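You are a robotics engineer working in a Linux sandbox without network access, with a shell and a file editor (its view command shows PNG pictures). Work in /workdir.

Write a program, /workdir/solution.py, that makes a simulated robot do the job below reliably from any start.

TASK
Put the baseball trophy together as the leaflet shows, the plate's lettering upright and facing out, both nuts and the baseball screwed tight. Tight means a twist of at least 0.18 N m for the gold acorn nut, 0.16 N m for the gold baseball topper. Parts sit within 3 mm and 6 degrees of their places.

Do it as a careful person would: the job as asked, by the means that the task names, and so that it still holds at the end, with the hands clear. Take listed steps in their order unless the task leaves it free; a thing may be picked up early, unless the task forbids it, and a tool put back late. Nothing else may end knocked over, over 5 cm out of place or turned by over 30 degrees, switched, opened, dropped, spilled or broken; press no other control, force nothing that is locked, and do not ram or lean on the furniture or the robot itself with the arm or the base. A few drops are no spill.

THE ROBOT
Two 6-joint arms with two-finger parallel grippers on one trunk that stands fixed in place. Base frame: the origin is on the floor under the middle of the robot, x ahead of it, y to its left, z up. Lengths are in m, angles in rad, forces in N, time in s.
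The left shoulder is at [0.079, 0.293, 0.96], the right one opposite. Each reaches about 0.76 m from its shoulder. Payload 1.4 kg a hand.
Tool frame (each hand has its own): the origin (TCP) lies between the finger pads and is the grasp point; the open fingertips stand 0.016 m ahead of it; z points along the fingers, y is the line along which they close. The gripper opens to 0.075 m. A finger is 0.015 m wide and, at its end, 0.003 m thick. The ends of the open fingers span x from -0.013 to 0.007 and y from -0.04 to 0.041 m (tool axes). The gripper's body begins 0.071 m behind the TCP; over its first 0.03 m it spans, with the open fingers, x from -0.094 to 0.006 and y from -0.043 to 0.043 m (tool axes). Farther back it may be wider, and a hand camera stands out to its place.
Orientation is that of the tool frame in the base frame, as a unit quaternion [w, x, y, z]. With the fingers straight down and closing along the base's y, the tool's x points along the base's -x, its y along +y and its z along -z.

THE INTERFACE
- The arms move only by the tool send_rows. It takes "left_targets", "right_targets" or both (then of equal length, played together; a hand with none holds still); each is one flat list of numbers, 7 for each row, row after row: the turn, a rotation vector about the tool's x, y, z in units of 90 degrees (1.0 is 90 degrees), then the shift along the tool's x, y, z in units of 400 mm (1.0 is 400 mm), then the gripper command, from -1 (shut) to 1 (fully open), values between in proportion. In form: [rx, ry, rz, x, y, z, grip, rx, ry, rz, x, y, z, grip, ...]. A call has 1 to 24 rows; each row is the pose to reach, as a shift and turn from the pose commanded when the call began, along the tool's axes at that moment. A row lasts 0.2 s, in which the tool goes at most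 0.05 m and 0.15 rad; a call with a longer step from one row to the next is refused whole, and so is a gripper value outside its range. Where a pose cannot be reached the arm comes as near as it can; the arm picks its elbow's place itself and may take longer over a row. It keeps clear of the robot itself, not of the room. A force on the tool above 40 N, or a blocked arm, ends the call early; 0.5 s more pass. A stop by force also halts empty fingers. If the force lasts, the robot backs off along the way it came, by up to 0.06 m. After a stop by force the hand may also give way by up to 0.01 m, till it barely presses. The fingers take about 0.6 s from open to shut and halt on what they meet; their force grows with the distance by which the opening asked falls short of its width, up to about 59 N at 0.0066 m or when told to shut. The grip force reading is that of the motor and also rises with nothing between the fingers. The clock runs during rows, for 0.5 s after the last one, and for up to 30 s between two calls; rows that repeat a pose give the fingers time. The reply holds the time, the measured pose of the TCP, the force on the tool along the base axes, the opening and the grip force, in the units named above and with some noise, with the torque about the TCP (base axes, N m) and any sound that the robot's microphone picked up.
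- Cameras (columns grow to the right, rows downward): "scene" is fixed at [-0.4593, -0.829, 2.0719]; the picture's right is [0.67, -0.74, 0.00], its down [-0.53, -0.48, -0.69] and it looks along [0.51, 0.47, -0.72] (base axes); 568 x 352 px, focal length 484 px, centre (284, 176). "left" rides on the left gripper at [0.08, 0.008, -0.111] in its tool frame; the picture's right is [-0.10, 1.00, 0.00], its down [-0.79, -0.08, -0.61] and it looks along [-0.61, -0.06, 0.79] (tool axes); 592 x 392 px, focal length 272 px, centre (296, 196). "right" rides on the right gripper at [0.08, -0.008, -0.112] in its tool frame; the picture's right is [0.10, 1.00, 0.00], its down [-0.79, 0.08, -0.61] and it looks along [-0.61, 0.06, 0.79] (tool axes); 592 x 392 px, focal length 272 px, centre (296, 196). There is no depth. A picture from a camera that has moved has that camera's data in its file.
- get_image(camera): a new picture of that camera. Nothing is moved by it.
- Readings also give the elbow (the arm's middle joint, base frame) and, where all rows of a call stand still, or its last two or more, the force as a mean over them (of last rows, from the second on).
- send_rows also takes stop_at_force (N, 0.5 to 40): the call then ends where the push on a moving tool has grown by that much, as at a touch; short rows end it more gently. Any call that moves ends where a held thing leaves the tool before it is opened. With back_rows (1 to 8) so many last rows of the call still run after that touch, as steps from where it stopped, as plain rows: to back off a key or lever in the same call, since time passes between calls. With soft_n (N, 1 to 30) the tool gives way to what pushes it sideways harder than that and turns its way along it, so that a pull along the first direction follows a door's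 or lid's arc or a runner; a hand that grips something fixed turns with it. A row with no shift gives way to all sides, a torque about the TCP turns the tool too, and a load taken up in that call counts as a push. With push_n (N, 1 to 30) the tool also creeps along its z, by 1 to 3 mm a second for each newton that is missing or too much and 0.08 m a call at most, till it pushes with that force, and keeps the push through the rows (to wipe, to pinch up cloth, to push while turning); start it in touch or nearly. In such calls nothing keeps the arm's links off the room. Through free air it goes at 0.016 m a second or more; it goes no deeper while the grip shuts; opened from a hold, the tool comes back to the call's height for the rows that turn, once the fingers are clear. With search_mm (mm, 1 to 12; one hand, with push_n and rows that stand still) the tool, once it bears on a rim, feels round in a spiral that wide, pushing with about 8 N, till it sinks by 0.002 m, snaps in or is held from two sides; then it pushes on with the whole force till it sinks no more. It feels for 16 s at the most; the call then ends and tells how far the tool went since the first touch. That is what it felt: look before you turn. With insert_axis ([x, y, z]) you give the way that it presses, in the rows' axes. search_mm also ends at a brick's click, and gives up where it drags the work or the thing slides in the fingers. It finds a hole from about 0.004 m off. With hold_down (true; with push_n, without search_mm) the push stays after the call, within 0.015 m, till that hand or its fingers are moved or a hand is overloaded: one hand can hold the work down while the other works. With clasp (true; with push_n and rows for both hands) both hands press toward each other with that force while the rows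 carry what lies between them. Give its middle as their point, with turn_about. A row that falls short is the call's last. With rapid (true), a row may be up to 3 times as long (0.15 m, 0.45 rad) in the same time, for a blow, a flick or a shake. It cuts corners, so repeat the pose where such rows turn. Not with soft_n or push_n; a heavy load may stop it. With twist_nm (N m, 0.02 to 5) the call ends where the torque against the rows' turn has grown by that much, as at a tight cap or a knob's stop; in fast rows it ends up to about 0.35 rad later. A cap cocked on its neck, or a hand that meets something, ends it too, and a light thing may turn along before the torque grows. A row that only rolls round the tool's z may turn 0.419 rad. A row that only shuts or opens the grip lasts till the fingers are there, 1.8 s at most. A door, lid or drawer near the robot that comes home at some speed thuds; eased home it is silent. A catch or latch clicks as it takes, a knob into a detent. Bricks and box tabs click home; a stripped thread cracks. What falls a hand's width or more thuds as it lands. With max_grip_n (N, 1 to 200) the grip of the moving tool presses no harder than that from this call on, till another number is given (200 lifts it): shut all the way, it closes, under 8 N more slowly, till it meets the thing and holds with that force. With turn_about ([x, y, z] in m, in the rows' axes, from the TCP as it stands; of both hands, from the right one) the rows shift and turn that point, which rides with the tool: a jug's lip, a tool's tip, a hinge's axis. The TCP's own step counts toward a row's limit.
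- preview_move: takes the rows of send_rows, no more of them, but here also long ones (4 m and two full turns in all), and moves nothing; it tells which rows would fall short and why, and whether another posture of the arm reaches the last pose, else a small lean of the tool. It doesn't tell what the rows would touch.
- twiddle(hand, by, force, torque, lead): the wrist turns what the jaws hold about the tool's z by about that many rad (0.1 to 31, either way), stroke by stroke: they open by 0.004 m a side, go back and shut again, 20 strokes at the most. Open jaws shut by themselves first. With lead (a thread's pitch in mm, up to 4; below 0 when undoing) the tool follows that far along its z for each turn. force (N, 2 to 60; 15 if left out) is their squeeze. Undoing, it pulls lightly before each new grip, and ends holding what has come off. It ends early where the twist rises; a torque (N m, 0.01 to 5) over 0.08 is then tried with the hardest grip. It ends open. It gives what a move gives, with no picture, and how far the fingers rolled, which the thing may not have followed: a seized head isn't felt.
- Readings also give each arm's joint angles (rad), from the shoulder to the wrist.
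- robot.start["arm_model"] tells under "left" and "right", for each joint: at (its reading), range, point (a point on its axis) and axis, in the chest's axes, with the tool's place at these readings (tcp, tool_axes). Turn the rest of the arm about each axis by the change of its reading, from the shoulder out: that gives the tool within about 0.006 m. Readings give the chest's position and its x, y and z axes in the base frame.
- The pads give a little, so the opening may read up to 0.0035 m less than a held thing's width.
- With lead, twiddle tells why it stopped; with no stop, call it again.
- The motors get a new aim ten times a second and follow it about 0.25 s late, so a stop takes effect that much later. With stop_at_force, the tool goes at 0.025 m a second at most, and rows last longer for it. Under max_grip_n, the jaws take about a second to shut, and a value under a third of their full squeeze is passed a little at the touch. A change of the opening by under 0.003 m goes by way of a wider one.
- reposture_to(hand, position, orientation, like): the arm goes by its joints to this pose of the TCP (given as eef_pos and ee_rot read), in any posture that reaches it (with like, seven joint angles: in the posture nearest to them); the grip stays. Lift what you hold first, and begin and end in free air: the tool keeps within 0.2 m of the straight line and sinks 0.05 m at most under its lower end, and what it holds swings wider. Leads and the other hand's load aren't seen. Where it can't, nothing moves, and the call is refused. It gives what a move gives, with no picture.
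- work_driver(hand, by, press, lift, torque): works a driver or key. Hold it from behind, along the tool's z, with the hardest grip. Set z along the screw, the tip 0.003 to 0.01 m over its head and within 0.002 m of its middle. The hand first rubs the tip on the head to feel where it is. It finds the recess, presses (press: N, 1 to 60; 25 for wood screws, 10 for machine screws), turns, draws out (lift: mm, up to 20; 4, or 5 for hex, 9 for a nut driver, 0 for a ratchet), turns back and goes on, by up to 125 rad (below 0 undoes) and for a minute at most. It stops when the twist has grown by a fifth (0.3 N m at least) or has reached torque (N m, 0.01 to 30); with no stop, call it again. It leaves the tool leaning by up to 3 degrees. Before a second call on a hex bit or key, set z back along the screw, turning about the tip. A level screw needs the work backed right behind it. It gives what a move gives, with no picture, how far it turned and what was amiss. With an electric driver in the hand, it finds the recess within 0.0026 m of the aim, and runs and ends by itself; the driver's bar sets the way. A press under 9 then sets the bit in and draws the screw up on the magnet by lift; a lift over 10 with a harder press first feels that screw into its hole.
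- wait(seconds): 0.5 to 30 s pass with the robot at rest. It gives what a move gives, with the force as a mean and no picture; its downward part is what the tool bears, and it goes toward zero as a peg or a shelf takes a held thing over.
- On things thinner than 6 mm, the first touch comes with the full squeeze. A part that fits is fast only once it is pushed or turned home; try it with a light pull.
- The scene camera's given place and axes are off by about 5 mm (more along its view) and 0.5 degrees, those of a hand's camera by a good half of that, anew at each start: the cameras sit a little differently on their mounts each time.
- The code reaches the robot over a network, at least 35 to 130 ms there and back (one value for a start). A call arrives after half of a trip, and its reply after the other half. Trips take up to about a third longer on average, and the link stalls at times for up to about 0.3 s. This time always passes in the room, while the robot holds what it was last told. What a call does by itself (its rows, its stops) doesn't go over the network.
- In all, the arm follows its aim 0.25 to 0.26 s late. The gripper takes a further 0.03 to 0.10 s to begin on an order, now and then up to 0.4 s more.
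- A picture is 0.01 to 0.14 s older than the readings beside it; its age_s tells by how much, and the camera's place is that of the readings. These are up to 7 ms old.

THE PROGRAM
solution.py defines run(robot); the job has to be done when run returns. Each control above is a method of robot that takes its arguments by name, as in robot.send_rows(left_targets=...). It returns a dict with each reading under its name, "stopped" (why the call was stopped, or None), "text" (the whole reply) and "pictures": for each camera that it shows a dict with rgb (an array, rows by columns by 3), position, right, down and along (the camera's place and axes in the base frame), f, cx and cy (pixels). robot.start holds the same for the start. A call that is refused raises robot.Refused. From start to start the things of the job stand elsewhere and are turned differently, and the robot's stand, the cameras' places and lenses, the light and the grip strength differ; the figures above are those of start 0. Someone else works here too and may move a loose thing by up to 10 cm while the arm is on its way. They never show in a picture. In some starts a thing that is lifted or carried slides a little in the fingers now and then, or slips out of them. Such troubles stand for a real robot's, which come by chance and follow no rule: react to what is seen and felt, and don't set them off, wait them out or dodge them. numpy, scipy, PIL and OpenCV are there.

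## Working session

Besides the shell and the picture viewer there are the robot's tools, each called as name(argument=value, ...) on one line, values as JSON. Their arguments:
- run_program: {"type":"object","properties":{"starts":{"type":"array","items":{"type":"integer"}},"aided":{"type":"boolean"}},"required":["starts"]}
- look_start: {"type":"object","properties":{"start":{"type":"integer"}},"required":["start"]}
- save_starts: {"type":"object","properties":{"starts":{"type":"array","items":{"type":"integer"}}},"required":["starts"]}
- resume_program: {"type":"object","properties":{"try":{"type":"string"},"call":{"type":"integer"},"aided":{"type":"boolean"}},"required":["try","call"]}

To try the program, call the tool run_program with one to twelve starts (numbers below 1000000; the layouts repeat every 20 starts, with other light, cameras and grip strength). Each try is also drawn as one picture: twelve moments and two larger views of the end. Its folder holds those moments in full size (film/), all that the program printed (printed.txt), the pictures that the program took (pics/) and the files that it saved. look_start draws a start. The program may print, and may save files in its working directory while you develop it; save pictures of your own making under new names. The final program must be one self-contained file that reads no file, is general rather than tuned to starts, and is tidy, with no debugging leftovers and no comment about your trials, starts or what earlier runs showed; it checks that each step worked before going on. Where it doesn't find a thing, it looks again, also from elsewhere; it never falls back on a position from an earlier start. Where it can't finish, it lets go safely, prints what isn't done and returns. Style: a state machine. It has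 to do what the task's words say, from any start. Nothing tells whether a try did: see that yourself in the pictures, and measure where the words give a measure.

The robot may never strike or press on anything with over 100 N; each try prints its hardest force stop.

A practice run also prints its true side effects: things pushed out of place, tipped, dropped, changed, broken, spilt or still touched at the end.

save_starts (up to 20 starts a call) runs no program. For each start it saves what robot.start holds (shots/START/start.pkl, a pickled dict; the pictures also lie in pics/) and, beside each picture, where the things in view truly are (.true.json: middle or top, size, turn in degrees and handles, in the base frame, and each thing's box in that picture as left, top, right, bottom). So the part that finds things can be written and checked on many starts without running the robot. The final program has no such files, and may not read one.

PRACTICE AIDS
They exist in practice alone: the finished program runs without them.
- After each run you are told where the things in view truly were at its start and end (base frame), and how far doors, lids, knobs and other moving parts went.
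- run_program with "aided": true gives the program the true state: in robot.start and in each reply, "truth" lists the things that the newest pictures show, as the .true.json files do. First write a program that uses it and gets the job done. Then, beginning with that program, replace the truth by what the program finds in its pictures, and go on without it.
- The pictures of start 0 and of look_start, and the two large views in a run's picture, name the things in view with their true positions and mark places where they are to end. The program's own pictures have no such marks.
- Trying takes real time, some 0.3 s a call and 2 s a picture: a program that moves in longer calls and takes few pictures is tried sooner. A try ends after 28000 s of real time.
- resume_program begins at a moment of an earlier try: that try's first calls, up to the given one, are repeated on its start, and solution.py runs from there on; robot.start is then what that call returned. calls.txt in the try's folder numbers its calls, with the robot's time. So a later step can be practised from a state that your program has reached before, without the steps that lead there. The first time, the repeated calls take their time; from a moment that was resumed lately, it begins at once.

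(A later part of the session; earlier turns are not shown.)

```bash
cd /workdir; ls; wc -l src/*.py dev/*.py; cat tmp/full.sh tmp/res.sh; cat src/a_geometry.py src/b_shapes.py
```

```text
__pycache__
bak
dev
pics
runs
shots
solution.py
src
start0
tmp
   168 src/a_geometry.py
   110 src/b_shapes.py
   232 src/c_view.py
   182 src/d_world.py
   116 src/e_arm.py
    85 src/f_plan.py
   127 src/g_sight.py
   226 src/h_grasp.py
   203 src/i_skills.py
   175 src/j_job.py
   119 dev/ba0.py
    27 dev/harness.py
    43 dev/kin.py
    42 dev/lib0.py
    44 dev/rec.py
    32 dev/shapefit.py
    25 dev/shapes0.py
    41 dev/tracing.py
    19 dev/util.py
   113 dev/vis0.py
  2129 total
#!/bin/bash
cat > /workdir/solution.py <<F
import sys; sys.path.insert(0,'/workdir/dev')
from tracing import *
def body(bot):
    drive(bot,Job(bot))
run=wrap_run(body)
F
#!/bin/bash
# res.sh RUNPREFIX CALL [until-expression]
r=$(basename $(ls -d /workdir/runs/$1* | head -1))
cat > /workdir/solution.py <<F
import sys; sys.path.insert(0,'/workdir/dev')
from tracing import *
def body(bot):
    drive(bot,restore(bot,'$r',$2),until=lambda job:${3:-False})
run=wrap_run(body)
F
echo $r; ls /workdir/runs/$r/ck_* | sed 's/.*ck_//;s/.pkl//' | sort -n | tr '\n' ' '
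"""Puts the baseball trophy together.

A Kalman filter fits the outlines of the parts to the pictures of the hand
cameras.  It tracks where the parts are, how a part sits in the fingers and how
far the arms truly are from their readings.  A state machine (class Job) draws
the base near enough to be worked on from straight above, and then mounts the
parts in the leaflet's order.  Shapes are given in mm, all else in m and rad.
"""
import itertools
from collections import Counter, namedtuple

import cv2
import numpy as np
from scipy.spatial import ConvexHull, cKDTree
from scipy.spatial.transform import Rotation

MM = 0.001
DEG = np.pi / 180
TOP = 0.72  # height given to the table top; the filter shifts the arms to suit


class Trouble(Exception):
    """A step did not work as planned."""


class Resisted(Trouble):
    """A turn was stopped by the torque against it."""


# ---------------------------------------------------------------- geometry

def rot(vector):
    return cv2.Rodrigues(np.asarray(vector, float))[0]


def rotvec(matrix):
    return Rotation.from_matrix(matrix[:3, :3]).as_rotvec()


def frame(place=(0, 0, 0), axes=None):
    pose = np.eye(4)
    pose[:3, 3] = place
    if axes is not None:
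        pose[:3, :3] = axes
    return pose


def spin(angle):
    return frame(axes=rot([0, 0, angle]))


def inv(pose):
    return frame(-pose[:3, 3] @ pose[:3, :3], pose[:3, :3].T)


def apply(pose, points):
    return np.asarray(points) @ pose[:3, :3].T + pose[:3, 3]


def nudged(pose, change):
    """The pose shifted and turned about its own origin, in its parent's axes."""
    return frame(pose[:3, 3] + change[:3], rot(change[3:]) @ pose[:3, :3])


def between(a, b):
    """The change that nudges pose a to pose b."""
    return np.r_[b[:3, 3] - a[:3, 3], rotvec(b[:3, :3] @ a[:3, :3].T)]


def raised(pose, height):
    return frame((0, 0, height)) @ pose


def heading(pose):
    return np.arctan2(pose[1, 0], pose[0, 0])


def lean(pose):
    return np.arccos(np.clip(pose[2, 2], -1, 1))


def wrap(angle):
    return (angle + np.pi) % (2 * np.pi) - np.pi


def norm(vector):
    return np.linalg.norm(vector, axis=-1)


def twist_of(axes, origin):
    """Maps a shift and a turn about origin, in these axes, to a world twist."""
    return np.block([[axes, np.cross(origin, axes.T).T], [np.zeros((3, 3)), axes]])


def pointing(yaw, tilt=0.0, roll=0.0):
    """A tool that points down, leans by tilt toward yaw and is rolled."""
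    return frame(axes=rot([0, 0, yaw]) @ rot([0, -tilt, 0]) @ rot([0, 0, roll]) @ np.diag([-1.0, 1, -1]))


class Chain:
    """The kinematics of one arm as its motors read them."""

    JOINTS = [0, 1, 3, 4, 5, 6]

    def __init__(self, start, side):
        model = start['arm_model'][side]
        chest = frame(start['chest position'], np.array(start['chest axes']).T)
        self.at, self.range, points, axes = (
            np.array(model[key])[self.JOINTS] for key in ('at', 'range', 'point', 'axis'))
        self.points = apply(chest, points)
        self.axes = axes / norm(axes)[:, None] @ chest[:3, :3].T
        self.home = frame(apply(chest, model['tcp']),
                          Rotation.from_matrix(chest[:3, :3] @ np.array(model['tool_axes']).T).as_matrix())
        self.shoulder = self.points[0, :2]
        wrist = self.points[5] + self.axes[5] * ((self.points[4] - self.points[5]) @ self.axes[5])
        self.wrist = apply(inv(self.home), wrist)
        self.bearing = np.arctan2(-self.axes[1, 0], self.axes[1, 1])
        flat = [self.in_plane(p - self.points[0], self.bearing) for p in (*self.points[1:4], wrist)]
        self.root, self.links = flat[0], np.diff(flat)
        self.wrist_at = self.wrist_angles(self.home, self.bearing)
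        fingers = self.home[:3, 2]
        self.senses = np.sign([self.axes[0, 2], 1, 1, 1,
                               self.axes[1] @ np.cross(self.axes[4], fingers), self.axes[5] @ fingers])

    @staticmethod
    def in_plane(vector, bearing):
        return complex(vector[0] * np.cos(bearing) + vector[1] * np.sin(bearing), vector[2])

    @staticmethod
    def wrist_angles(pose, bearing):
        axes = rot([0, 0, -bearing]) @ pose[:3, :3]
        x, y, z = axes[:, 2]
        return np.array([np.arctan2(-x, -z), np.arccos(np.clip(-y, -1, 1)), np.arctan2(axes[1, 0], axes[1, 1])])

    def forward(self, q, twists=None):
        pose = np.eye(4)
        for i, (axis, point) in enumerate(zip(self.axes, self.points)):
            if twists is not None:
                along = pose[:3, :3] @ axis
                twists[:, i] = np.r_[np.cross(apply(pose, point), along), along]
            turn = rot(axis * (q[i] - self.at[i]))
            pose = pose @ frame(point - turn @ point, turn)
        return pose @ self.home

    def twists(self, q):
        twists = np.zeros((6, 6))
        self.forward(q, twists)
        return twists

    def inverse(self, pose):
        """The joint angles for a pose, elbow up, or None where it is too far."""
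        wrist = apply(pose, self.wrist) - self.points[0]
        bearing = np.arctan2(wrist[1], wrist[0])
        pitch, swing, roll = wrap(self.wrist_angles(pose, bearing) - self.wrist_at)
        upper, fore, last = self.links
        span = self.in_plane(wrist, bearing) - last * np.exp(-1j * pitch) - self.root
        cosine = (abs(upper) ** 2 + abs(span) ** 2 - abs(fore) ** 2) / (2 * abs(upper) * abs(span))
        if abs(cosine) >= 1:
            return None
        elbow = span / abs(span) * abs(upper) * np.exp(1j * np.arccos(cosine))
        first, second = -np.angle(elbow / upper), -np.angle((span - elbow) / fore)
        q = self.at + self.senses * [bearing - self.bearing, first, second - first, pitch - second, swing, roll]
        middle = self.range.mean(1)
        return middle + wrap(q - middle)

    def margin(self, q):
        """How far the joints are from their stops, in rad."""
        return -1.0 if q is None else min((q - self.range[:, 0]).min(), (self.range[:, 1] - q).min())
from a_geometry import *
# ------------------------------------------------------------------ shapes

TABLE, GOLD, RED, STONE, DARK, WOOD, STEEL, FINGER = range(8)


class Piece:
    """A convex piece of one colour; traced tells if its outline is measured."""

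    def __init__(self, corners, colour, traced=True, coarse=None):
        self.corners, self.colour, self.traced = np.array(corners, float) * MM, colour, traced
        hull = ConvexHull(self.corners if coarse is None else np.array(coarse) * MM)
        self.planes = np.unique(np.round(hull.equations, 6), axis=0)
        self.middle = (self.corners.min(0) + self.corners.max(0)) / 2
        self.radius = norm(self.corners - self.middle).max()
        self.faces = hull.points[hull.simplices]

    def skin(self):
        """Points spread over the surface."""
        steps = int(self.radius / 0.0025) + 2
        weights = [(a, b, steps - a - b) for a in range(steps + 1) for b in range(steps + 1 - a)]
        points = (np.array(weights) / steps @ self.faces).reshape(-1, 3)
        return points[np.unique(np.round(points / 0.005), axis=0, return_index=True)[1]]


def box(xs, ys, zs, colour, traced=True):
    return Piece(list(itertools.product(xs, ys, zs)), colour, traced)


def lathe(profile, colour, at=(0, 0), traced=True):
    def corners(count):
        return [(at[0] + r * np.cos(a), at[1] + r * np.sin(a), z)
                for r, z in profile for a in np.arange(count) * 2 * np.pi / count]
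    return Piece(corners(48), colour, traced, corners(16))


def both(half):
    return -half, half


def finger(side):
    tip = [(x, y, 14.5) for x in (6.1, -4.7) for y in (0, 2.7)]
    knee = [(6.1, 0, -10.2), (6.1, 7.1, -10.2), (-28.1, 0, -10.2), (-28.1, 2.7, -10.2)]
    root = [(x, y, -54) for x in (7, -72) for y in (0, 25)]
    palm = [(x, y, z) for x in (7, -95) for y in (0, 25) for z in (-48, -64)]
    return [Piece([(x, side * y, z) for x, y, z in corners], FINGER, traced)
            for corners, traced in ((tip + knee, True), (knee + root, False), (palm, False))]


SHAPES = {
    'base': [box(both(95), both(42), (0, 24), STONE), box(both(41), (-38.3, -22.3), (24, 34), DARK)]
    + [lathe([(3, 24), (3, 149.5), (2, 150.5)], STEEL, (x, 9.5)) for x in both(62)],
    'block': [box(both(45), both(22), (0, 12.7), WOOD)],
    'plate': [box(both(35), both(1.5), (39.5, 40), GOLD), box((-35, -34.5), both(1.5), (0, 40), GOLD),
              box((34.5, 35), both(1.5), (0, 40), GOLD), box(both(34.5), both(1.5), (0, 39.5), DARK, traced=False)],
    'ring': [lathe([(21, 0), (21, 7.5), (16.5, 15.6)], GOLD)],
    'column': [lathe([(14.8, 0), (14.8, 85)], RED)],
    'slab': [box(both(85), both(26), (0, 12), STONE), lathe([(3, 12), (3, 26)], STEEL, traced=False)],
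    'nut': [lathe([(13.2, 0), (13.2, 16), (9, 21)], GOLD), lathe([(9, 21), (9.5, 26), (0.5, 40.5)], GOLD)],
    'topper': [lathe([(19.6, 0), (19.6, 9.6), (7.4, 24)], GOLD), lathe([(7.4, 24), (7.4, 36)], GOLD, traced=False),
               lathe([(27 * np.sin(a), 59.7 - 27 * np.cos(a)) for a in np.linspace(0.2, 3.05, 15)], GOLD)],
    'left finger': finger(1),
    'right finger': finger(-1),
    'palm': [box((-95, 7), both(45), (-88, -62), FINGER, False), box((-95, -14), both(30), (-200, -88), FINGER, False)],
    'camera': [box((70, 108), both(24), (-140, -102), FINGER, False), box((0, 75), both(14), (-128, -115), FINGER, False)],
    'wrist': [box((-100, 0), both(30), both(30), FINGER, False)],
}
ROUND = ('ring', 'column', 'nut', 'topper')
THREADED = ('nut', 'topper')
COUNTS = {'base': 1, 'block': 1, 'slab': 1, 'column': 2, 'topper': 1, 'ring': 2, 'nut': 2}

# Where each kind is held: the place on it, how far ahead of the TCP, and its width there.
Hold = namedtuple('Hold', 'place depth width')
HOLDS = {
    'base': Hold((0, -30.3, 29.5), 11, 16),
    'plate': Hold((0, 0, 29), 9, 3),
    'ring': Hold((0, 0, 5.5), 11.5, 42),
    'column': Hold((0, 0, 58), 3, 30),
    'slab': Hold((0, 0, 17.5), 11, 6),
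    'nut': Hold((0, 0, 9.5), 10, 26),
    'topper': Hold((0, 0, 59.7), 0, 54),
}


class Thing:
    """Something with a shape and a pose in its parent (None, an arm or a thing)."""

    def __init__(self, kind, pose=None, parent=None):
        self.kind, self.pieces, self.local, self.parent = kind, SHAPES[kind], pose, parent
        self.slot, self.doubted = None, False

    def pose(self):
        return self.local if self.parent is None else self.parent.pose() @ self.local

    def place(self):
        return self.pose()[:3, 3]

    def change(self, delta):
        self.local = nudged(self.local, delta)

    def twists(self, size):
        """How the world pose moves with each state of the filter."""
        twists = np.zeros((6, size)) if self.parent is None else self.parent.twists(size)
        if self.slot is not None:
            axes = np.eye(3) if self.parent is None else self.parent.pose()[:3, :3]
            own = twist_of(axes, self.place())
            if self.kind in ROUND:
                own[:, 3:] -= np.outer(own[:, 3:] @ self.local[:3, 2], self.local[:3, 2])
            twists[:, self.slot] = own
        return twists
```

```bash
cd /workdir; cat src/c_view.py
```

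```text
from b_shapes import *
# ---------------------------------------------------------------- pictures

# Hues as log(red / green) and log(blue / green), less those of the table.
HUES = np.array([[0, 0], [0.42, -1.1], [1.7, 0.1], [0.17, 0.1], [0.17, 0.1], [0.3, -0.17]] + [[0.17, 0.1]] * 3)
TINTS = np.exp(np.insert(HUES, 1, 0, axis=1))
TINTS /= norm(TINTS)[:, None]


def ramp(value, low, high):
    return np.clip((value - low) / (high - low), 0, 1)


def rows_of(table, chosen):
    return {key: column[chosen] for key, column in table.items()}


class View:
    """One picture, with a map for each colour and the pose of its camera."""

    def __init__(self, picture):
        self.pose, self.focal = np.eye(4), picture['f']
        self.centre = np.array([picture['cx'], picture['cy']]) - 0.5
        image = picture['rgb'].astype(np.float32)
        self.size = np.array(image.shape[1::-1])
        logs = np.log(cv2.GaussianBlur(image, (0, 0), 0.8) + 6)
        a, b, light = logs[..., 0] - logs[..., 1], logs[..., 2] - logs[..., 1], logs[..., 1]
        table = (a + b < -0.12) & (a < 0) & (b > -0.45) & (light > 3.7)
        if table.sum() < 500:
            raise Trouble('the camera does not see the table')
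        for _ in range(3):
            a0, b0 = np.median(a[table]), np.median(b[table])
            table = (np.hypot(a - a0, b - b0) < 0.06) & (light > 3.7)
        self.image = (image / np.exp([a0, 0, b0])).astype(np.float32)
        a, b, light = a - a0, b - b0, np.exp(light - np.median(light[table]))
        red = ramp(a, 0.55, 0.8) * ramp(b, -0.55, -0.35)
        gold = ramp(-b, 0.25, 0.5) * (1 - red)
        wood = ramp(a, 0.15, 0.25) * ramp(-b, 0, 0.08) * (1 - gold) * (1 - red)
        green = (1 - ramp(0.85 * a + 0.5 * b, 0.06, 0.13)) * (1 - gold) * ramp(light, 0.15, 0.3)
        grey = np.clip(1 - red - gold - wood - green, 0, 1)
        dark = (1 - ramp(light, 0.45, 0.65)) * (1 - red) * (1 - gold)
        self.maps = np.stack([green, gold, red, grey * ramp(light, 0.25, 0.45), dark, wood, grey, dark])
        # What may lie just inside and just outside the outline of a piece of each colour.
        self.inner, lit = self.maps.copy(), np.maximum(1 - dark, green)
        self.inner[RED] = np.maximum(red, ramp(a, 0.2, 0.35) * ramp(b, -0.25, -0.12))
        self.beside = np.stack([1 - green, (1 - gold) * lit, (1 - self.inner[RED]) * lit, green,
                                1 - dark, green, green, 1 - dark])

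    def project(self, points):
        seen = apply(inv(self.pose), points)
        depth = seen[..., 2]
        return self.focal * seen[..., :2] / np.maximum(depth, 1e-3)[..., None] + self.centre, depth

    def rays(self, pixels):
        return np.c_[(pixels - self.centre) / self.focal, np.ones(len(pixels))] @ self.pose[:3, :3].T

    def ground(self, pixel, height):
        ray = self.rays(np.array([pixel]))[0]
        return self.pose[:3, 3] + ray * (height - self.pose[2, 3]) / min(ray[2], -1e-3)

    def within(self, pixels, border=3):
        return ((pixels > border) & (pixels < self.size - 1 - border)).all(-1)

    def read(self, maps, colour, pixels):
        x, y = np.moveaxis(np.clip(np.rint(pixels), 0, self.size - 1).astype(int), -1, 0)
        return maps[colour, y, x]

    def cast(self, things, pixels):
        """The depth, the number and the colour of the piece that each pixel shows."""
        rays = self.rays(pixels)
        depth, number, colour = np.full(len(rays), np.inf), np.full(len(rays), -1), np.full(len(rays), TABLE)
        lengths = (rays * rays).sum(1)
        for i, thing in enumerate(things):
            back = inv(thing.pose())
            eye, local = apply(back, self.pose[:3, 3]), rays @ back[:3, :3].T
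            for j, piece in enumerate(thing.pieces):
                way = piece.middle - eye
                near = np.flatnonzero(way @ way - (local @ way) ** 2 / lengths < piece.radius ** 2)
                slope = local[near] @ piece.planes[:, :3].T + 1e-12
                steps = -(piece.planes[:, :3] @ eye + piece.planes[:, 3]) / slope
                enter = np.where(slope < 0, steps, -np.inf).max(1)
                hit = (enter < np.where(slope > 0, steps, np.inf).min(1)) & (enter > 0) & (enter < depth[near])
                depth[near[hit]], number[near[hit]], colour[near[hit]] = enter[hit], 10 * i + j, piece.colour
        return depth, number, colour

    def contour(self, piece, pose):
        """Points along a piece's outline: pixels, normals, depths and places on the piece."""
        pixels, depth = self.project(apply(pose, piece.corners))
        if depth.min() < 0.03:
            return np.zeros((0, 8))
        a = cv2.convexHull(pixels.astype(np.float32), returnPoints=False)[:, 0]
        b = np.roll(a, -1)
        sides = pixels[b] - pixels[a]
        lengths = norm(sides) + 1e-9
        ends = np.r_[0, np.cumsum(lengths)]
        spacing = min(3, ends[-1] / 24)
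        along = np.arange(spacing / 2, ends[-1], spacing)
        k = np.searchsorted(ends, along) - 1
        a, b, share = a[k], b[k], ((along - ends[k]) / lengths[k])[:, None]
        pixels = pixels[a] + share * sides[k]
        share = share * depth[a, None] / (share * depth[a, None] + (1 - share) * depth[b, None])
        places = np.c_[depth, piece.corners]
        return np.c_[pixels, sides[k, ::-1] * [1, -1] / lengths[k, None], places[a] + share * (places[b] - places[a])]

    def outline(self, things):
        """The stretches of outline that should show against another colour."""
        found = [np.zeros((0, 10))]
        for i, thing in enumerate(things):
            pose = thing.pose()
            for j, piece in enumerate(thing.pieces):
                if piece.traced:
                    points = self.contour(piece, pose)
                    found.append(np.c_[points, np.tile([10 * i + j, piece.colour], (len(points), 1))])
        found = np.vstack(found)
        found = found[self.within(found[:, :2])]
        edges = dict(pixel=found[:, :2], normal=found[:, 2:4], point=found[:, 5:8], number=found[:, -2].astype(int),
                     thing=found[:, -2].astype(int) // 10, colour=found[:, -1].astype(int))
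        u, n, inside = edges['pixel'], edges['normal'], edges['colour']
        t = n[:, ::-1] * [-1, 1]
        probes = np.vstack([u - 0.7 * n, u - 2 * n + t, u + n, u + 2.5 * n + t, u + 2.5 * n - t])
        depth, number, colour = (column.reshape(5, -1) for column in self.cast(things, probes))
        clear = (number[0] == found[:, -2]) & (colour[1] == inside) & (depth[3] > found[:, 4] - 0.01)
        clear &= (colour[2] != inside) & (colour[2] == colour[3]) & (colour[3] == colour[4]) & (colour[2] < FINGER)
        clear &= (colour[2] == TABLE) | ~np.isin(inside, (STONE, STEEL, WOOD))
        return rows_of(edges, clear & (colour[2] != DARK))

    def best_shift(self, edges, reach, step=1):
        """The shift in pixels at which an outline agrees most with the picture."""
        edges = rows_of(edges, slice(None, None, len(edges['pixel']) // 150 + 1))
        grid = np.arange(-int(reach / step), int(reach / step) + 1) * step
        shifts = np.stack(np.meshgrid(grid, grid), -1).reshape(-1, 1, 2)
        u, n, colour = edges['pixel'] + shifts, edges['normal'], edges['colour']
        score = (self.read(self.inner, colour, u - 1.5 * n) * self.read(self.beside, colour, u + 2.5 * n)).mean(1)
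        best = (score - 0.03 * norm(shifts[:, 0]) / reach).argmax()
        return shifts[best, 0], score[best]

    def measure(self, edges, reach, shift=0):
        """Finds each edge point along its normal, to a fraction of a pixel."""
        steps = np.arange(-reach - 3, reach + 3.01, 0.5)
        u, n, colour = edges['pixel'] + shift, edges['normal'], edges['colour']
        if not len(u):
            return dict(edges, found=u)
        lines = u[:, None] + steps[:, None] * n[:, None]
        t = (n[:, ::-1] * [-1, 1])[:, None]
        profile = sum(cv2.remap(self.image, (lines + k * t).astype(np.float32), None, cv2.INTER_LINEAR,
                                borderMode=cv2.BORDER_REPLICATE) for k in (-1, 0, 1)) / 3
        inner, outer = (self.read(maps, colour[:, None], lines) for maps in (self.inner, self.beside))
        likely = np.maximum(inner[:, :-12], inner[:, 2:-10]) * np.maximum(outer[:, 12:], outer[:, 10:-2])
        # The edge is where the background's share rises most, however the piece is shaded.
        tint, behind = TINTS[colour], np.where(np.isin(colour, (GOLD, RED))[:, None], TINTS[STONE], TINTS[TABLE])
        mix = behind - (behind * tint).sum(1)[:, None] * tint
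        mix[np.isin(colour, (DARK, FINGER))] = 1
        signal = (profile * (mix / norm(mix)[:, None])[:, None]).sum(2)
        slope = np.lib.stride_tricks.sliding_window_view(signal, 9, axis=1) @ [-.3, -.7, -1, -.7, 0, .7, 1, .7, .3]
        slope, rows = slope[:, 2:-2], np.arange(len(u))
        k = (slope * (likely + 0.05))[:, 1:-1].argmax(1) + 1
        for _ in range(2):
            k = k + (slope[rows, k + 1] > slope[rows, k]) - (slope[rows, k - 1] > slope[rows, k]) * 1
            k = np.clip(k, 1, slope.shape[1] - 2)
        before, peak, after = slope[rows, k - 1], slope[rows, k], slope[rows, k + 1]
        offset = steps[6 + k] + 0.25 * (after - before) / np.maximum(2 * peak - before - after, 1e-6)
        good = (peak >= np.maximum(before, after)) & (likely[rows, k] > 0.4) & (peak > 6)
        return rows_of(dict(edges, found=u + offset[:, None] * n), good)

    def mask(self, pieces, pose, mask=None):
        mask = np.zeros(self.size[::-1], np.uint8) if mask is None else mask
        for piece in pieces:
            pixels, depth = self.project(apply(pose, piece.corners[apply(inv(self.pose) @ pose, piece.corners)[:, 2] > 0.005]))
            if len(depth) > 2:
                cv2.fillConvexPoly(mask, cv2.convexHull(np.rint(pixels * 8).astype(np.int32)), 1, shift=3)
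        return mask

    def cover(self, things):
        """The pixels that these things take up, with a small border."""
        mask = np.zeros(self.size[::-1], np.uint8)
        for thing in things:
            self.mask(thing.pieces, thing.pose(), mask)
        return cv2.dilate(mask, np.ones((5, 5))) > 0

    def blobs(self, colour, free, known):
        """The patches of one colour that lie on the table and are not accounted for."""
        patches = ((self.maps[STEEL if colour == STONE else colour] > 0.5) & free).astype(np.uint8)
        patches = cv2.morphologyEx(patches, cv2.MORPH_CLOSE, np.ones((3, 3)))
        patches = cv2.morphologyEx(patches, cv2.MORPH_OPEN, np.ones((7, 7) if colour == STONE else (3, 3)))
        count, labels, stats, _ = cv2.connectedComponentsWithStats(patches)
        for label in np.flatnonzero(stats[1:, cv2.CC_STAT_AREA] > 50) + 1:
            blob = (labels == label).astype(np.uint8)
            rim = (cv2.dilate(blob, np.ones((11, 11))) > cv2.dilate(blob, np.ones((5, 5)))) & ~known
            if rim.any() and self.maps[TABLE][rim].mean() > 0.55:
                yield blob

    def match(self, blob, free, kind, rest):
        """The pose in which a kind of thing, resting so, covers a blob best, and how well."""
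        pieces = [piece for piece in SHAPES[kind] if piece.colour != STEEL]
        height = TOP + apply(rest, pieces[0].middle)[2]
        free = free.astype(np.uint8)

        def middle(mask):
            moments = cv2.moments(mask, True)
            return self.ground(np.array([moments['m10'], moments['m01']]) / max(moments['m00'], 1), height)

        def attempt(yaw):
            pose = frame((*target[:2], TOP)) @ spin(yaw) @ rest
            for _ in range(2):
                pose = frame(np.clip(target - middle(self.mask(pieces, pose) & free), -0.05, 0.05)) @ pose
            whole = self.mask(pieces, pose)
            shared, shown = cv2.countNonZero(whole & blob), cv2.countNonZero(whole & free)
            plain = shown > 0.6 * whole.sum() and self.within(self.project(apply(pose, pieces[0].corners))[0], -3).all()
            return plain * shared / (shown + cv2.countNonZero(blob) - shared), yaw, pose

        target = middle(blob)
        if not (0.15 < target[0] < 1 and abs(target[1]) < 0.9 and norm(target - self.pose[:3, 3]) < 0.8):
            return 0, None
        if kind in ROUND and abs(rest[2, 2]) > 0.99:
            return attempt(0)[::2]
        best = max(map(attempt, np.arange(0, 360, 20) * DEG), key=lambda one: one[0])
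        for step in np.array([10, 5, 2.5]) * DEG:
            best = max([best, attempt(best[1] - step), attempt(best[1] + step)], key=lambda one: one[0])
        return best[::2]

    def share(self, colour, piece, pose):
        """How much of a piece's place in the picture has a colour."""
        inside = self.mask([piece], pose) > 0
        return self.maps[colour][inside].mean() if inside.any() else 0.0

    def presence(self, thing, things):
        """How much of what should show of a thing has its colour; None where too little shows."""
        pixels = np.argwhere(self.mask(thing.pieces, thing.pose()))[:, ::-1]
        pixels = pixels[::len(pixels) // 400 + 1]
        _, number, colour = self.cast(things, pixels)
        own = (number // 10 == things.index(thing)) & (colour == thing.pieces[0].colour)
        return self.read(self.inner, colour[own], pixels[own]).mean() if own.sum() > 30 else None
```

```bash
cd /workdir; cat src/d_world.py src/e_arm.py
```

```text
from c_view import *
# --------------------------------------------------------------- the filter

SLACK = np.array([3.2, 0.8, 0.3, 0.3, 1.0, 0.8]) * MM  # play between motor and link
WOBBLE = np.array([1 * MM] * 3 + [0.2 * DEG] * 3)  # what the arm model leaves over
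STANDING = np.array([0.03, 0.03, 0.1 * MM, 0.05 * DEG, 0.05 * DEG, 0.3])


class ArmModel:
    """Where a hand and its camera truly are, given the motors' angles."""

    DOUBT = np.r_[[0.04] * 6, [0.012] * 3, [0.015] * 3, WOBBLE, [0.003] * 3, [0.005] * 3, [0.3] * 8]

    def __init__(self, start, side):
        self.side, self.chain = side, Chain(start, side)
        self.q, self.sense, self.gap = self.chain.at.copy(), np.zeros(6), start[side + '_finger_gap']
        self.given_mount = inv(self.chain.home) @ self.camera_as_read(start['pictures'][side])
        self.mount, self.stand = self.given_mount, frame(self.chain.points[0])
        self.offsets, self.wobble, self.blur = np.zeros(6), np.zeros(6), np.zeros(8)
        self.q_seen, self.slot = self.q, None

    @staticmethod
    def camera_as_read(picture):
        axes = np.c_[picture['right'], picture['down'], picture['along']]
        return frame(picture['position'], Rotation.from_matrix(axes).as_matrix())

    def pose(self, q=None):
        link = self.q - SLACK * self.sense if q is None else q
        return nudged(self.stand @ frame(-self.chain.points[0]) @ self.chain.forward(link + self.offsets), self.wobble)

    def solve(self, pose):
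        """The joint angles that truly bring the tool to a pose, or None."""
        q = self.chain.inverse(frame(self.chain.points[0]) @ inv(self.stand) @ nudged(pose, -self.wobble))
        return None if q is None else q - self.offsets

    def change(self, delta):
        self.offsets = self.offsets + delta[:6]
        self.stand = nudged(self.stand, delta[6:12])
        self.wobble = self.wobble + delta[12:18]
        self.mount = nudged(self.mount, delta[18:24])
        self.blur = self.blur + delta[24:]

    def twists(self, size, camera=False):
        twists, pose = np.zeros((6, size)), self.pose()
        own = [self.chain.twists(self.q + self.offsets), twist_of(np.eye(3), self.stand[:3, 3]),
               twist_of(np.eye(3), pose[:3, 3]), camera * twist_of(pose[:3, :3], (pose @ self.mount)[:3, 3])]
        twists[:, self.slot[:24]] = np.hstack(own)
        return twists

    def hand(self):
        return [Thing('left finger', frame((0, self.gap / 2, 0)), self),
                Thing('right finger', frame((0, -self.gap / 2, 0)), self), Thing('palm', np.eye(4), self)]


class World:
    """A Kalman filter over the errors of the arms and the poses of the things."""

    def __init__(self, arms):
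        self.arms, self.things, self.members, self.cov = arms, [], [], np.zeros((0, 0))
        for arm in arms:
            self.enrol(arm, arm.DOUBT)

    def enrol(self, member, doubt):
        member.slot = len(self.cov) + np.arange(len(doubt))
        self.cov = np.pad(self.cov, (0, len(doubt)))
        self.members.append(member)
        self.loosen(member.slot, doubt)

    def loosen(self, slot, doubt):
        self.cov[slot, slot] += np.square(doubt)

    def jostle(self, thing, shift, turn, sag=0.0):
        """Allows for a held thing having shifted and turned between the fingers, and slid down by sag."""
        askew = turn / 6 if thing.kind in ('plate', 'base') else turn
        lever = np.linalg.inv(twist_of(np.eye(3), thing.local[:3, 3])) * [shift, shift / 3, shift, askew, turn, askew]
        lever = np.c_[lever, np.r_[thing.parent.pose()[2, :3] * sag, 0, 0, 0]]
        self.cov[np.ix_(thing.slot, thing.slot)] += lever @ lever.T

    def put(self, thing, pose, parent, doubt):
        """Starts a thing afresh at a pose in the world, carried by parent."""
        thing.parent, thing.doubted = parent, False
        thing.local = pose if parent is None else inv(parent.pose()) @ pose
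        if thing.slot is None:
            self.enrol(thing, np.zeros(6))
        if thing not in self.things:
            self.things.append(thing)
        self.cov[thing.slot] = self.cov[:, thing.slot] = 0
        self.loosen(thing.slot, doubt)

    def age(self, arm):
        """Forgets as much of the arm's wobble as it has moved since its last picture."""
        keep, slot = 0.97 * np.exp(-(norm(arm.q - arm.q_seen) / 0.6) ** 2), arm.slot[12:18]
        arm.wobble, arm.q_seen = arm.wobble * keep, arm.q
        self.cov[slot] *= keep
        self.cov[:, slot] *= keep
        self.loosen(slot, WOBBLE * np.sqrt(1 - keep ** 2))

    def linearise(self, arm, view, things, edges):
        """How far each edge point moves along its normal with each state."""
        size = len(self.cov)
        camera, jacobian = arm.twists(size, True), np.zeros((len(edges['pixel']), size))
        for i in np.unique(edges['thing']):
            own = edges['thing'] == i
            points, n = apply(things[i].pose(), edges['point'][own]), edges['normal'][own]
            seen = apply(inv(view.pose), points)
            pull = np.c_[n, -(n * seen[:, :2]).sum(1) / seen[:, 2]] * view.focal / seen[:, 2:] @ view.pose[:3, :3].T
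            jacobian[own] = np.c_[pull, np.cross(points, pull)] @ (things[i].twists(size) - camera)
        jacobian[np.arange(len(jacobian)), arm.slot[24:][edges['colour']]] = 1
        return jacobian

    def spread(self, arm, view, things, edges):
        jacobian = self.linearise(arm, view, things, edges)
        return np.sqrt(((jacobian @ self.cov) * jacobian).sum(1))

    def solve(self, arm, view, things, edges, moved, scatter):
        """One robust step of the update; moved sums up the steps so far."""
        jacobian = self.linearise(arm, view, things, edges)
        miss = ((edges['pixel'] - edges['found']) * edges['normal']).sum(1) + arm.blur[edges['colour']]
        # Neighbouring points err alike, so a long outline counts for less per point.
        trust = 1 / (0.4 + np.bincount(edges['number'])[edges['number']] / 100)
        # So do the pictures of a held part, which all show it from one side.
        trust *= np.array([0.3 if thing.parent is arm and thing.kind in ROUND else 1 for thing in things])[edges['thing']]
        step = np.zeros(len(moved))
        for widen in (6, 3, 1.5, 1, 1):
            weight = trust / (1 + ((miss + jacobian @ step) / (scatter * widen)) ** 2) / max(1, scatter) ** 2
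            gain = np.eye(len(moved)) + self.cov @ (jacobian.T * weight @ jacobian)
            step = -np.linalg.solve(gain, self.cov @ (jacobian.T @ (weight * miss)) + moved)
        self.shift(step)
        moved += step
        view.pose = arm.pose() @ arm.mount
        edges['miss'] = miss + jacobian @ step
        return gain

    def shift(self, step):
        for member in self.members:
            member.change(step[member.slot])

    def rough_fit(self, arm, view, things, moved):
        """Brings a camera that is still far off within a few pixels."""
        edges = view.outline(things)
        edges = rows_of(edges, np.array([things[i].parent is not arm for i in edges['thing']], bool))
        if len(edges['pixel']) < 30:
            return False
        reach = min(48, 3 * np.percentile(self.spread(arm, view, things, edges), 20))
        if reach < 7:
            return True
        tries = []
        for roll in np.linspace(-1, 1, 9) * reach / 400:
            turned = (edges['pixel'] - view.centre) @ rot([0, 0, roll])[:2, :2] + view.centre
            shift, score = view.best_shift(dict(edges, pixel=turned), reach, 2 + (reach > 20))
            tries.append((score, turned + shift))
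        score, edges['found'] = max(tries, key=lambda one: one[0])
        if score > 0.25:
            self.solve(arm, view, things, edges, moved, 4)
        return score > 0.25

    def fit(self, arm, view, things, fitted, rough=False):
        """Fits the things to a picture; returns the share of each outline that was found."""
        view.pose, moved = arm.pose() @ arm.mount, np.zeros(len(self.cov))
        if rough and not self.rough_fit(arm, view, things, moved):
            return {}
        for reach in (5, 4, 3, 2, 2):
            edges = view.outline(things)
            shifts, keep = np.zeros_like(edges['pixel']), np.zeros(len(edges['pixel']), bool)
            expected = np.bincount(edges['thing'], minlength=len(things))
            spread = self.spread(arm, view, things, edges)
            for i in np.flatnonzero(expected >= 10):
                own = edges['thing'] == i
                search = np.clip(3 * spread[own].max(), 5, 16) if reach > 3 else 1
                shifts[own], score = view.best_shift(rows_of(edges, own), search)
                keep[own] = score > 0.3 and things[i] in fitted
            edges = view.measure(rows_of(edges, keep), reach, shifts[keep] * (reach > 3))
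            if len(edges['pixel']) < 10:
                self.shift(-moved)
                view.pose = arm.pose() @ arm.mount
                return {}
            gain = self.solve(arm, view, things, edges, moved, 1.5 if reach > 3 else 0.6)
        self.cov = np.linalg.solve(gain, self.cov)
        self.cov = (self.cov + self.cov.T) / 2
        view.edges, view.things = edges, things
        found = np.bincount(edges['thing'][abs(edges['miss']) < 1], minlength=len(things))
        return {thing: found[i] / expected[i] for i, thing in enumerate(things) if expected[i] >= 20 and thing in fitted}
from d_world import *
# ------------------------------------------------------------------- motion

LAG = np.array([5.3, 13, 9, 6.5, 9, 6.5]) * MM + SLACK  # how far friction keeps a joint behind its aim
STIFFNESS = np.array([80, 80, 80, 12, 12, 12])  # N m per rad
OPEN = 0.075


class Arm(ArmModel):
    """Moves one arm to true poses, making up for the friction in its joints."""

    def __init__(self, robot, side):
        super().__init__(robot.start, side)
        self.robot, self.held, self.opening = robot, None, OPEN
        self.aim, self.goal, self.way, self.trim = self.q, self.q, np.zeros(6), np.zeros(6)

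    def read(self, reply):
        w, *xyz = reply[self.side + '_ee_rot']
        q = self.chain.inverse(frame(reply[self.side + '_eef_pos'], Rotation.from_quat([*xyz, w]).as_matrix()))
        self.q = np.array(reply[self.side + '_joint angles'])[Chain.JOINTS] if q is None else q
        self.sense, self.gap = np.tanh((self.aim - self.q) / 0.003), reply[self.side + '_finger_gap']
        return reply

    def picture(self):
        picture = self.robot.get_image(camera=self.side)['pictures'][self.side]
        q = self.chain.inverse(self.camera_as_read(picture) @ inv(self.given_mount))
        self.q = self.q if q is None else q
        return picture

    def send(self, aims, **options):
        """Commands these joint angles, one row each or more where the step is too long."""
        rows, last = [], self.aim
        for aim in aims:
            step = between(self.chain.forward(last), self.chain.forward(aim))
            count = int(max(norm(step[:3]) / 0.04, norm(step[3:]) / 0.12, abs(aim - last).max() / 0.15)) + 1
            rows += list(np.linspace(last, aim, count + 1)[1:])
            last = aim
        for first in range(0, len(rows), 24):
            back, targets = inv(self.chain.forward(self.aim)), []
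            for self.aim in rows[first:first + 24]:
                step = back @ self.chain.forward(self.aim)
                targets += [*rotvec(step) / (np.pi / 2), *step[:3, 3] / 0.4, 2 * self.opening / OPEN - 1]
            reply = self.read(self.robot.send_rows(**{self.side + '_targets': list(map(float, targets))}, **options))
            if reply['stopped'] or any('reach' in key or 'short' in key for key in reply):
                self.resume()
                raise (Resisted if 'torque' in str(reply['stopped']) else Trouble)(f'the {self.side} arm was held up')
        return reply

    def resume(self):
        """Makes the arm's present pose its command, after a call that ended elsewhere."""
        pose = self.chain.forward(self.q)
        *xyz, w = Rotation.from_matrix(pose[:3, :3]).as_quat()
        self.aim = self.q
        self.aim_at_rest()
        self.read(self.robot.reposture_to(hand=self.side, position=pose[:3, 3].tolist(), orientation=[w, *xyz]))

    def angles(self, pose):
        q = self.solve(pose)
        if self.chain.margin(q) < 0.02:
            raise Trouble(f'the {self.side} arm cannot reach that far')
        return q

    def follow(self, path, **options):
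        """Leads the links along a path of joint angles."""
        aims, turned = [], self.goal
        for self.goal in path:
            moving = abs(self.goal - turned) > 0.002
            self.way, turned = np.where(moving, np.sign(self.goal - turned), self.way), np.where(moving, self.goal, turned)
            aims.append(self.goal + self.way * LAG + self.trim)
        return self.send(aims + aims[-1:], **options)

    def line(self, pose, step=0.012):
        """Goes straight to a pose, by step in each row."""
        start = self.pose(self.goal)
        change = between(start, pose)
        count = int(max(norm(change[:3]) / step, norm(change[3:]) / 0.06)) + 1
        return self.follow([self.angles(nudged(start, change * (i + 1) / count)) for i in range(count)])

    def error(self):
        """How far each link is short of its goal."""
        return self.goal - self.q + SLACK * self.sense

    def settle(self, pose, tolerance):
        """Comes exactly to a pose, each joint from the side that it needs to go on downward."""
        self.goal = self.angles(pose)
        ahead = self.angles(raised(pose, -0.015)) - self.goal
        self.way = np.where(abs(ahead) > 0.002, np.sign(ahead), np.where(self.way, self.way, 1))
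        for _ in range(3):
            aim = self.goal + self.way * LAG + self.trim
            back = aim - self.way * (2 * LAG + 0.012)
            self.send([back, back, back, (aim + back) / 2, (5 * aim + back) / 6, aim, aim])
            if norm(between(self.pose(), pose)[:3] * [1, 1, 0.5]) < tolerance:
                break
            self.trim = np.clip(self.trim + 0.6 * self.error(), -0.05, 0.05)

    def brace(self, force):
        """Leads the soft joints by as much as they give when the tool exerts a force."""
        wrench = np.r_[force, np.cross(self.pose()[:3, 3], force)]
        self.trim = wrench @ self.chain.twists(self.q) / STIFFNESS

    def relax(self):
        """Stays where the hand is and stops pushing."""
        self.aim_at_rest()
        self.send([self.q] * 2)

    def aim_at_rest(self):
        self.goal, self.way, self.trim = self.q, np.zeros(6), np.zeros(6)

    def grip(self, opening):
        self.opening = opening
        self.send([self.aim] * 3)

    def feels(self, kind):
        """Tells if the fingers are as far apart as a part of this kind is wide."""
        width = HOLDS[kind].width * MM
        return max(width - 0.0045, width / 3) < self.gap < width + 0.003
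```

```bash
cd /workdir; cat src/f_plan.py src/g_sight.py
```

```text
from e_arm import *
# -------------------------------------------------------------- free space

SKINS = {kind: np.vstack([piece.skin() for piece in pieces]) for kind, pieces in SHAPES.items()}
CORNERS = {kind: np.vstack([piece.faces.reshape(-1, 3) for piece in pieces]) for kind, pieces in SHAPES.items()}
STAND_FRONT, STAND_TOP = 0.185, 0.92  # the hands keep out of the robot's own stand

Body = namedtuple('Body', 'kind pose')
Load = namedtuple('Load', 'kind local')


def bodies(arm, q, opening, load=None):
    """Wrist, hand and load at these joint angles."""
    tool = arm.pose(q)
    parts = [('palm', np.eye(4)), ('camera', np.eye(4)), ('wrist', frame(arm.chain.wrist) @ spin(-arm.chain.senses[5] * q[5])),
             ('left finger', frame((0, opening / 2, 0))), ('right finger', frame((0, -opening / 2, 0)))]
    return [Body(kind, tool @ local) for kind, local in parts + ([(load.kind, load.local)] if load else [])]


def skin_of(parts):
    return np.vstack([np.zeros((0, 3))] + [apply(pose, SKINS[kind]) for kind, pose in parts])


class Room:
    """Tells how much room a hand has among the things on the table."""

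    def __init__(self, things, points=()):
        self.points = np.vstack([skin_of((thing.kind, thing.pose()) for thing in things), *points])

    def gap(self, parts, most=0.03):
        """The distance from bodies to the nearest thing, up to most."""
        least = most
        for kind, pose in parts:
            for piece in SHAPES[kind]:
                offsets = self.points - apply(pose, piece.middle)
                near = self.points[np.einsum('ij,ij->i', offsets, offsets) < (piece.radius + least) ** 2]
                if len(near):
                    least = min(least, (apply(inv(pose), near) @ piece.planes[:, :3].T + piece.planes[:, 3]).max(1).min())
        return least

    def clearance(self, parts, touching=False):
        """The gap to things, table and stand; with touching, fingers and load may meet the table."""
        least = self.gap(parts)
        for kind, pose in parts:
            corners = apply(pose, CORNERS[kind])
            least = min(least, np.maximum(corners[:, 0] - STAND_FRONT, corners[:, 2] - STAND_TOP).min() + 0.02)
            if not touching or kind in ('palm', 'camera', 'wrist'):
                least = min(least, corners[:, 2].min() - TOP)
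        return least

    def route(self, arm, goal):
        """A path of joint angles on which hand and load touch nothing."""
        def room_at(q):
            opening = arm.gap if arm.held else max(arm.gap, arm.opening)
            return self.clearance(bodies(arm, q, opening, arm.held)) if arm.chain.margin(q) > 0.02 else -1

        def stretch(a, b):
            step = between(arm.pose(a), arm.pose(b))
            return list(np.linspace(a, b, int(max(norm(step[:3]) / 0.025, abs(b - a).max() / 0.1)) + 2)[1:])

        def free(q, need):
            place = arm.pose(q)[:3, 3]
            return room_at(q) >= min(need, *(room + 8 * need * norm(place - end) for room, end in zip(tight, places)))

        def lifted(q, height):
            pose = raised(arm.pose(q), height)
            inward = np.r_[arm.chain.shoulder - pose[:2, 3], 0]
            for share in np.arange(0, 0.4, 0.03):
                above = arm.solve(frame(inward * share) @ pose)
                if arm.chain.margin(above) > 0.04:
                    return above
            return q

        ends = arm.goal, goal
        places, tight = [arm.pose(q)[:3, 3] for q in ends], [room_at(q) - 0.003 for q in ends]
        chance, levels = np.random.default_rng(0), max(place[2] for place in places) + np.arange(0, 0.2, 0.03)
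        detours = [[]] + [[lifted(q, level - place[2]) for q, place in zip(ends, places)] for level in levels]
        swerves = [[a, (a + b) / 2 + chance.normal(0, 0.25, 6), b] for a, b in detours[1:] for _ in range(10)]
        for need, choices in ((0.025, detours), (0.014, detours), (0.02, swerves), (0.006, detours + swerves)):
            for vias in choices:
                stops = [ends[0], *vias, goal]
                legs = [stretch(a, b) for a, b in zip(stops, stops[1:])]
                if all(free(q, need) for leg in legs for q in leg):
                    return [q for leg in legs for q in leg + leg[-1:]]
        raise Trouble(f'the {arm.side} arm finds no free way')
from f_plan import *
# ------------------------------------------------------------------ looking

CELL = 0.01
GRID = np.stack(np.meshgrid(np.arange(0.1, 1, CELL), np.arange(-0.9, 0.9, CELL), TOP, indexing='ij'), -1)[:, :, 0]
IN_BLOCK = frame((0, 0, 4 * MM))
SEATED = np.array([0.4 * MM] * 3 + [0.5 * DEG] * 3)


class Sight(World):
    """Keeps the world up to date from the pictures, and finds what is missing in it."""

    def __init__(self, arms):
        super().__init__(arms)
        self.bare = np.zeros(GRID.shape[:2], bool)  # where the table top has been seen
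        self.tuned, self.fingers_seen = set(), {arm: 0 for arm in arms}

    def all(self, kind):
        return [thing for thing in self.things if thing.kind == kind]

    def one(self, kind):
        if not self.all(kind):
            raise Trouble(f'the {kind} is not where it was')
        return self.all(kind)[0]

    def missing(self):
        return [kind for kind, count in COUNTS.items() if len(self.all(kind)) < count]

    def stack(self, thing):
        """A thing with all that it carries."""
        return [thing] + [other for other in self.things if other.parent is thing]

    def loose(self):
        return [thing for thing in self.things if thing.parent is None and thing.kind not in ('base', 'block')]

    def forget(self, thing):
        self.things = [other for other in self.things if other not in self.stack(thing)]

    def look(self, arm):
        """Takes a picture; returns the share of each thing's outline that was where expected."""
        view, hand = View(arm.picture()), arm.hand()
        self.age(arm)
        for thing in self.things:
            if thing.parent is None:
                self.loosen(thing.slot, STANDING * [0.003, 0.003, 0, 0, 0, 0.003])
        if self.fingers_seen[arm] < 4 and arm.gap > 0.07:
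            self.fingers_seen[arm] += len(self.fit(arm, view, hand, hand)) == 2
        shares = self.fit(arm, view, self.things + hand, self.things, rough=arm not in self.tuned)
        if shares.get(arm.held, 1) < 0.55:
            self.jostle(arm.held, 3 * MM, 6 * DEG)
            shares.update(self.fit(arm, view, self.things + hand, [arm.held]))
        if any(thing.kind == 'base' and share > 0.5 for thing, share in shares.items()):
            self.tuned.add(arm)
        if arm in self.tuned:
            for thing, share in shares.items():
                thing.doubted = share < 0.3
                if thing.doubted and thing.parent is None and self.vacant(view, thing, hand):
                    self.forget(thing)
            self.chart(view)
        if arm in self.tuned or not self.all('base'):
            shares.update(self.discover(arm, view, hand))
        for plate in self.all('plate'):
            # Seen from its end, the plate has more colour than outline to show.
            shares[plate] = max(shares.get(plate, 0), 2 * (view.presence(plate, self.things + hand) or 0) - 1)
        self.view = view
        return shares

    def vacant(self, view, thing, hand):
        """Tells if the picture shows the bare table where a thing should be."""
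        shown = (view.mask(thing.pieces, thing.pose()) > 0) & ~view.cover(hand)
        return shown.any() and view.maps[TABLE][shown].mean() > 0.6

    def chart(self, view):
        pixels, depth = view.project(GRID)
        self.bare |= view.within(pixels) & (depth > 0) & (depth < 0.8) & (view.read(view.maps, TABLE, pixels) > 0.8)

    def discover(self, arm, view, hand):
        """Adds missing things, and moves those that show up in a new place."""
        shares = {}
        for colour in (STONE, WOOD, RED, GOLD):
            lost = [thing for thing in self.things if thing.doubted and thing.parent is None]
            kinds = [kind for kind in COUNTS if SHAPES[kind][0].colour == colour]
            wanted = [kind for kind in kinds if kind in self.missing() + [thing.kind for thing in lost]]
            if not wanted:
                continue
            sure = [thing for thing in self.things if thing not in lost and thing.parent not in lost]
            known = view.cover(sure)
            free = ~known & ~view.cover(hand)
            for blob in view.blobs(colour, free, known):
                open_ = free & (view.maps[GOLD] + view.maps[DARK] < 0.5) | (blob > 0) if colour == WOOD else free
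                matches = [(*view.match(blob, open_, kind, np.eye(4)), kind) for kind in kinds]
                score, pose, kind = max(matches, key=lambda one: one[0])
                if score < 0.7 or kind not in wanted or not (arm in self.tuned or kind == 'base'):
                    continue
                if Room(sure).gap([(kind, pose)]) < -0.003:
                    continue
                stale = [thing for thing in self.all(kind) if thing in lost and thing.doubted]
                if stale:
                    thing = min(stale, key=lambda thing: norm(thing.place() - pose[:3, 3]))
                    shares.update(self.admit(arm, view, hand, thing, pose))
                elif kind in self.missing():
                    shares.update(self.admit(arm, view, hand, Thing(kind), pose))
        return shares

    def admit(self, arm, view, hand, thing, pose):
        if thing.kind == 'base':
            pose = max(pose, pose @ spin(np.pi), key=lambda one: view.share(DARK, thing.pieces[1], one))
            if view.share(DARK, thing.pieces[1], pose) < 0.3:
                return {}
        if thing.kind == 'block' and pose[0, 1] < 0:
            pose = pose @ spin(np.pi)
        self.put(thing, pose, None, STANDING)
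        if thing.kind == 'block' and not self.all('plate'):
            self.put(Thing('plate'), pose @ IN_BLOCK, thing, SEATED)
        shares = self.fit(arm, view, self.things + hand, [thing])
        if shares.get(thing, 0) < 0.4:
            self.forget(thing)
            return {}
        if thing.kind == 'base':
            self.tuned.add(arm)
        return shares

    def table(self):
        """For each cell, how far it is from the table's rim."""
        solid = cv2.morphologyEx(self.bare.astype(np.uint8), cv2.MORPH_OPEN, np.ones((3, 3)))
        hull = cv2.fillConvexPoly(np.zeros_like(solid), cv2.convexHull(cv2.findNonZero(solid)), 1)
        return cv2.distanceTransform(np.pad(hull, 1), cv2.DIST_L2, 5)[1:-1, 1:-1] * CELL - CELL / 2
```

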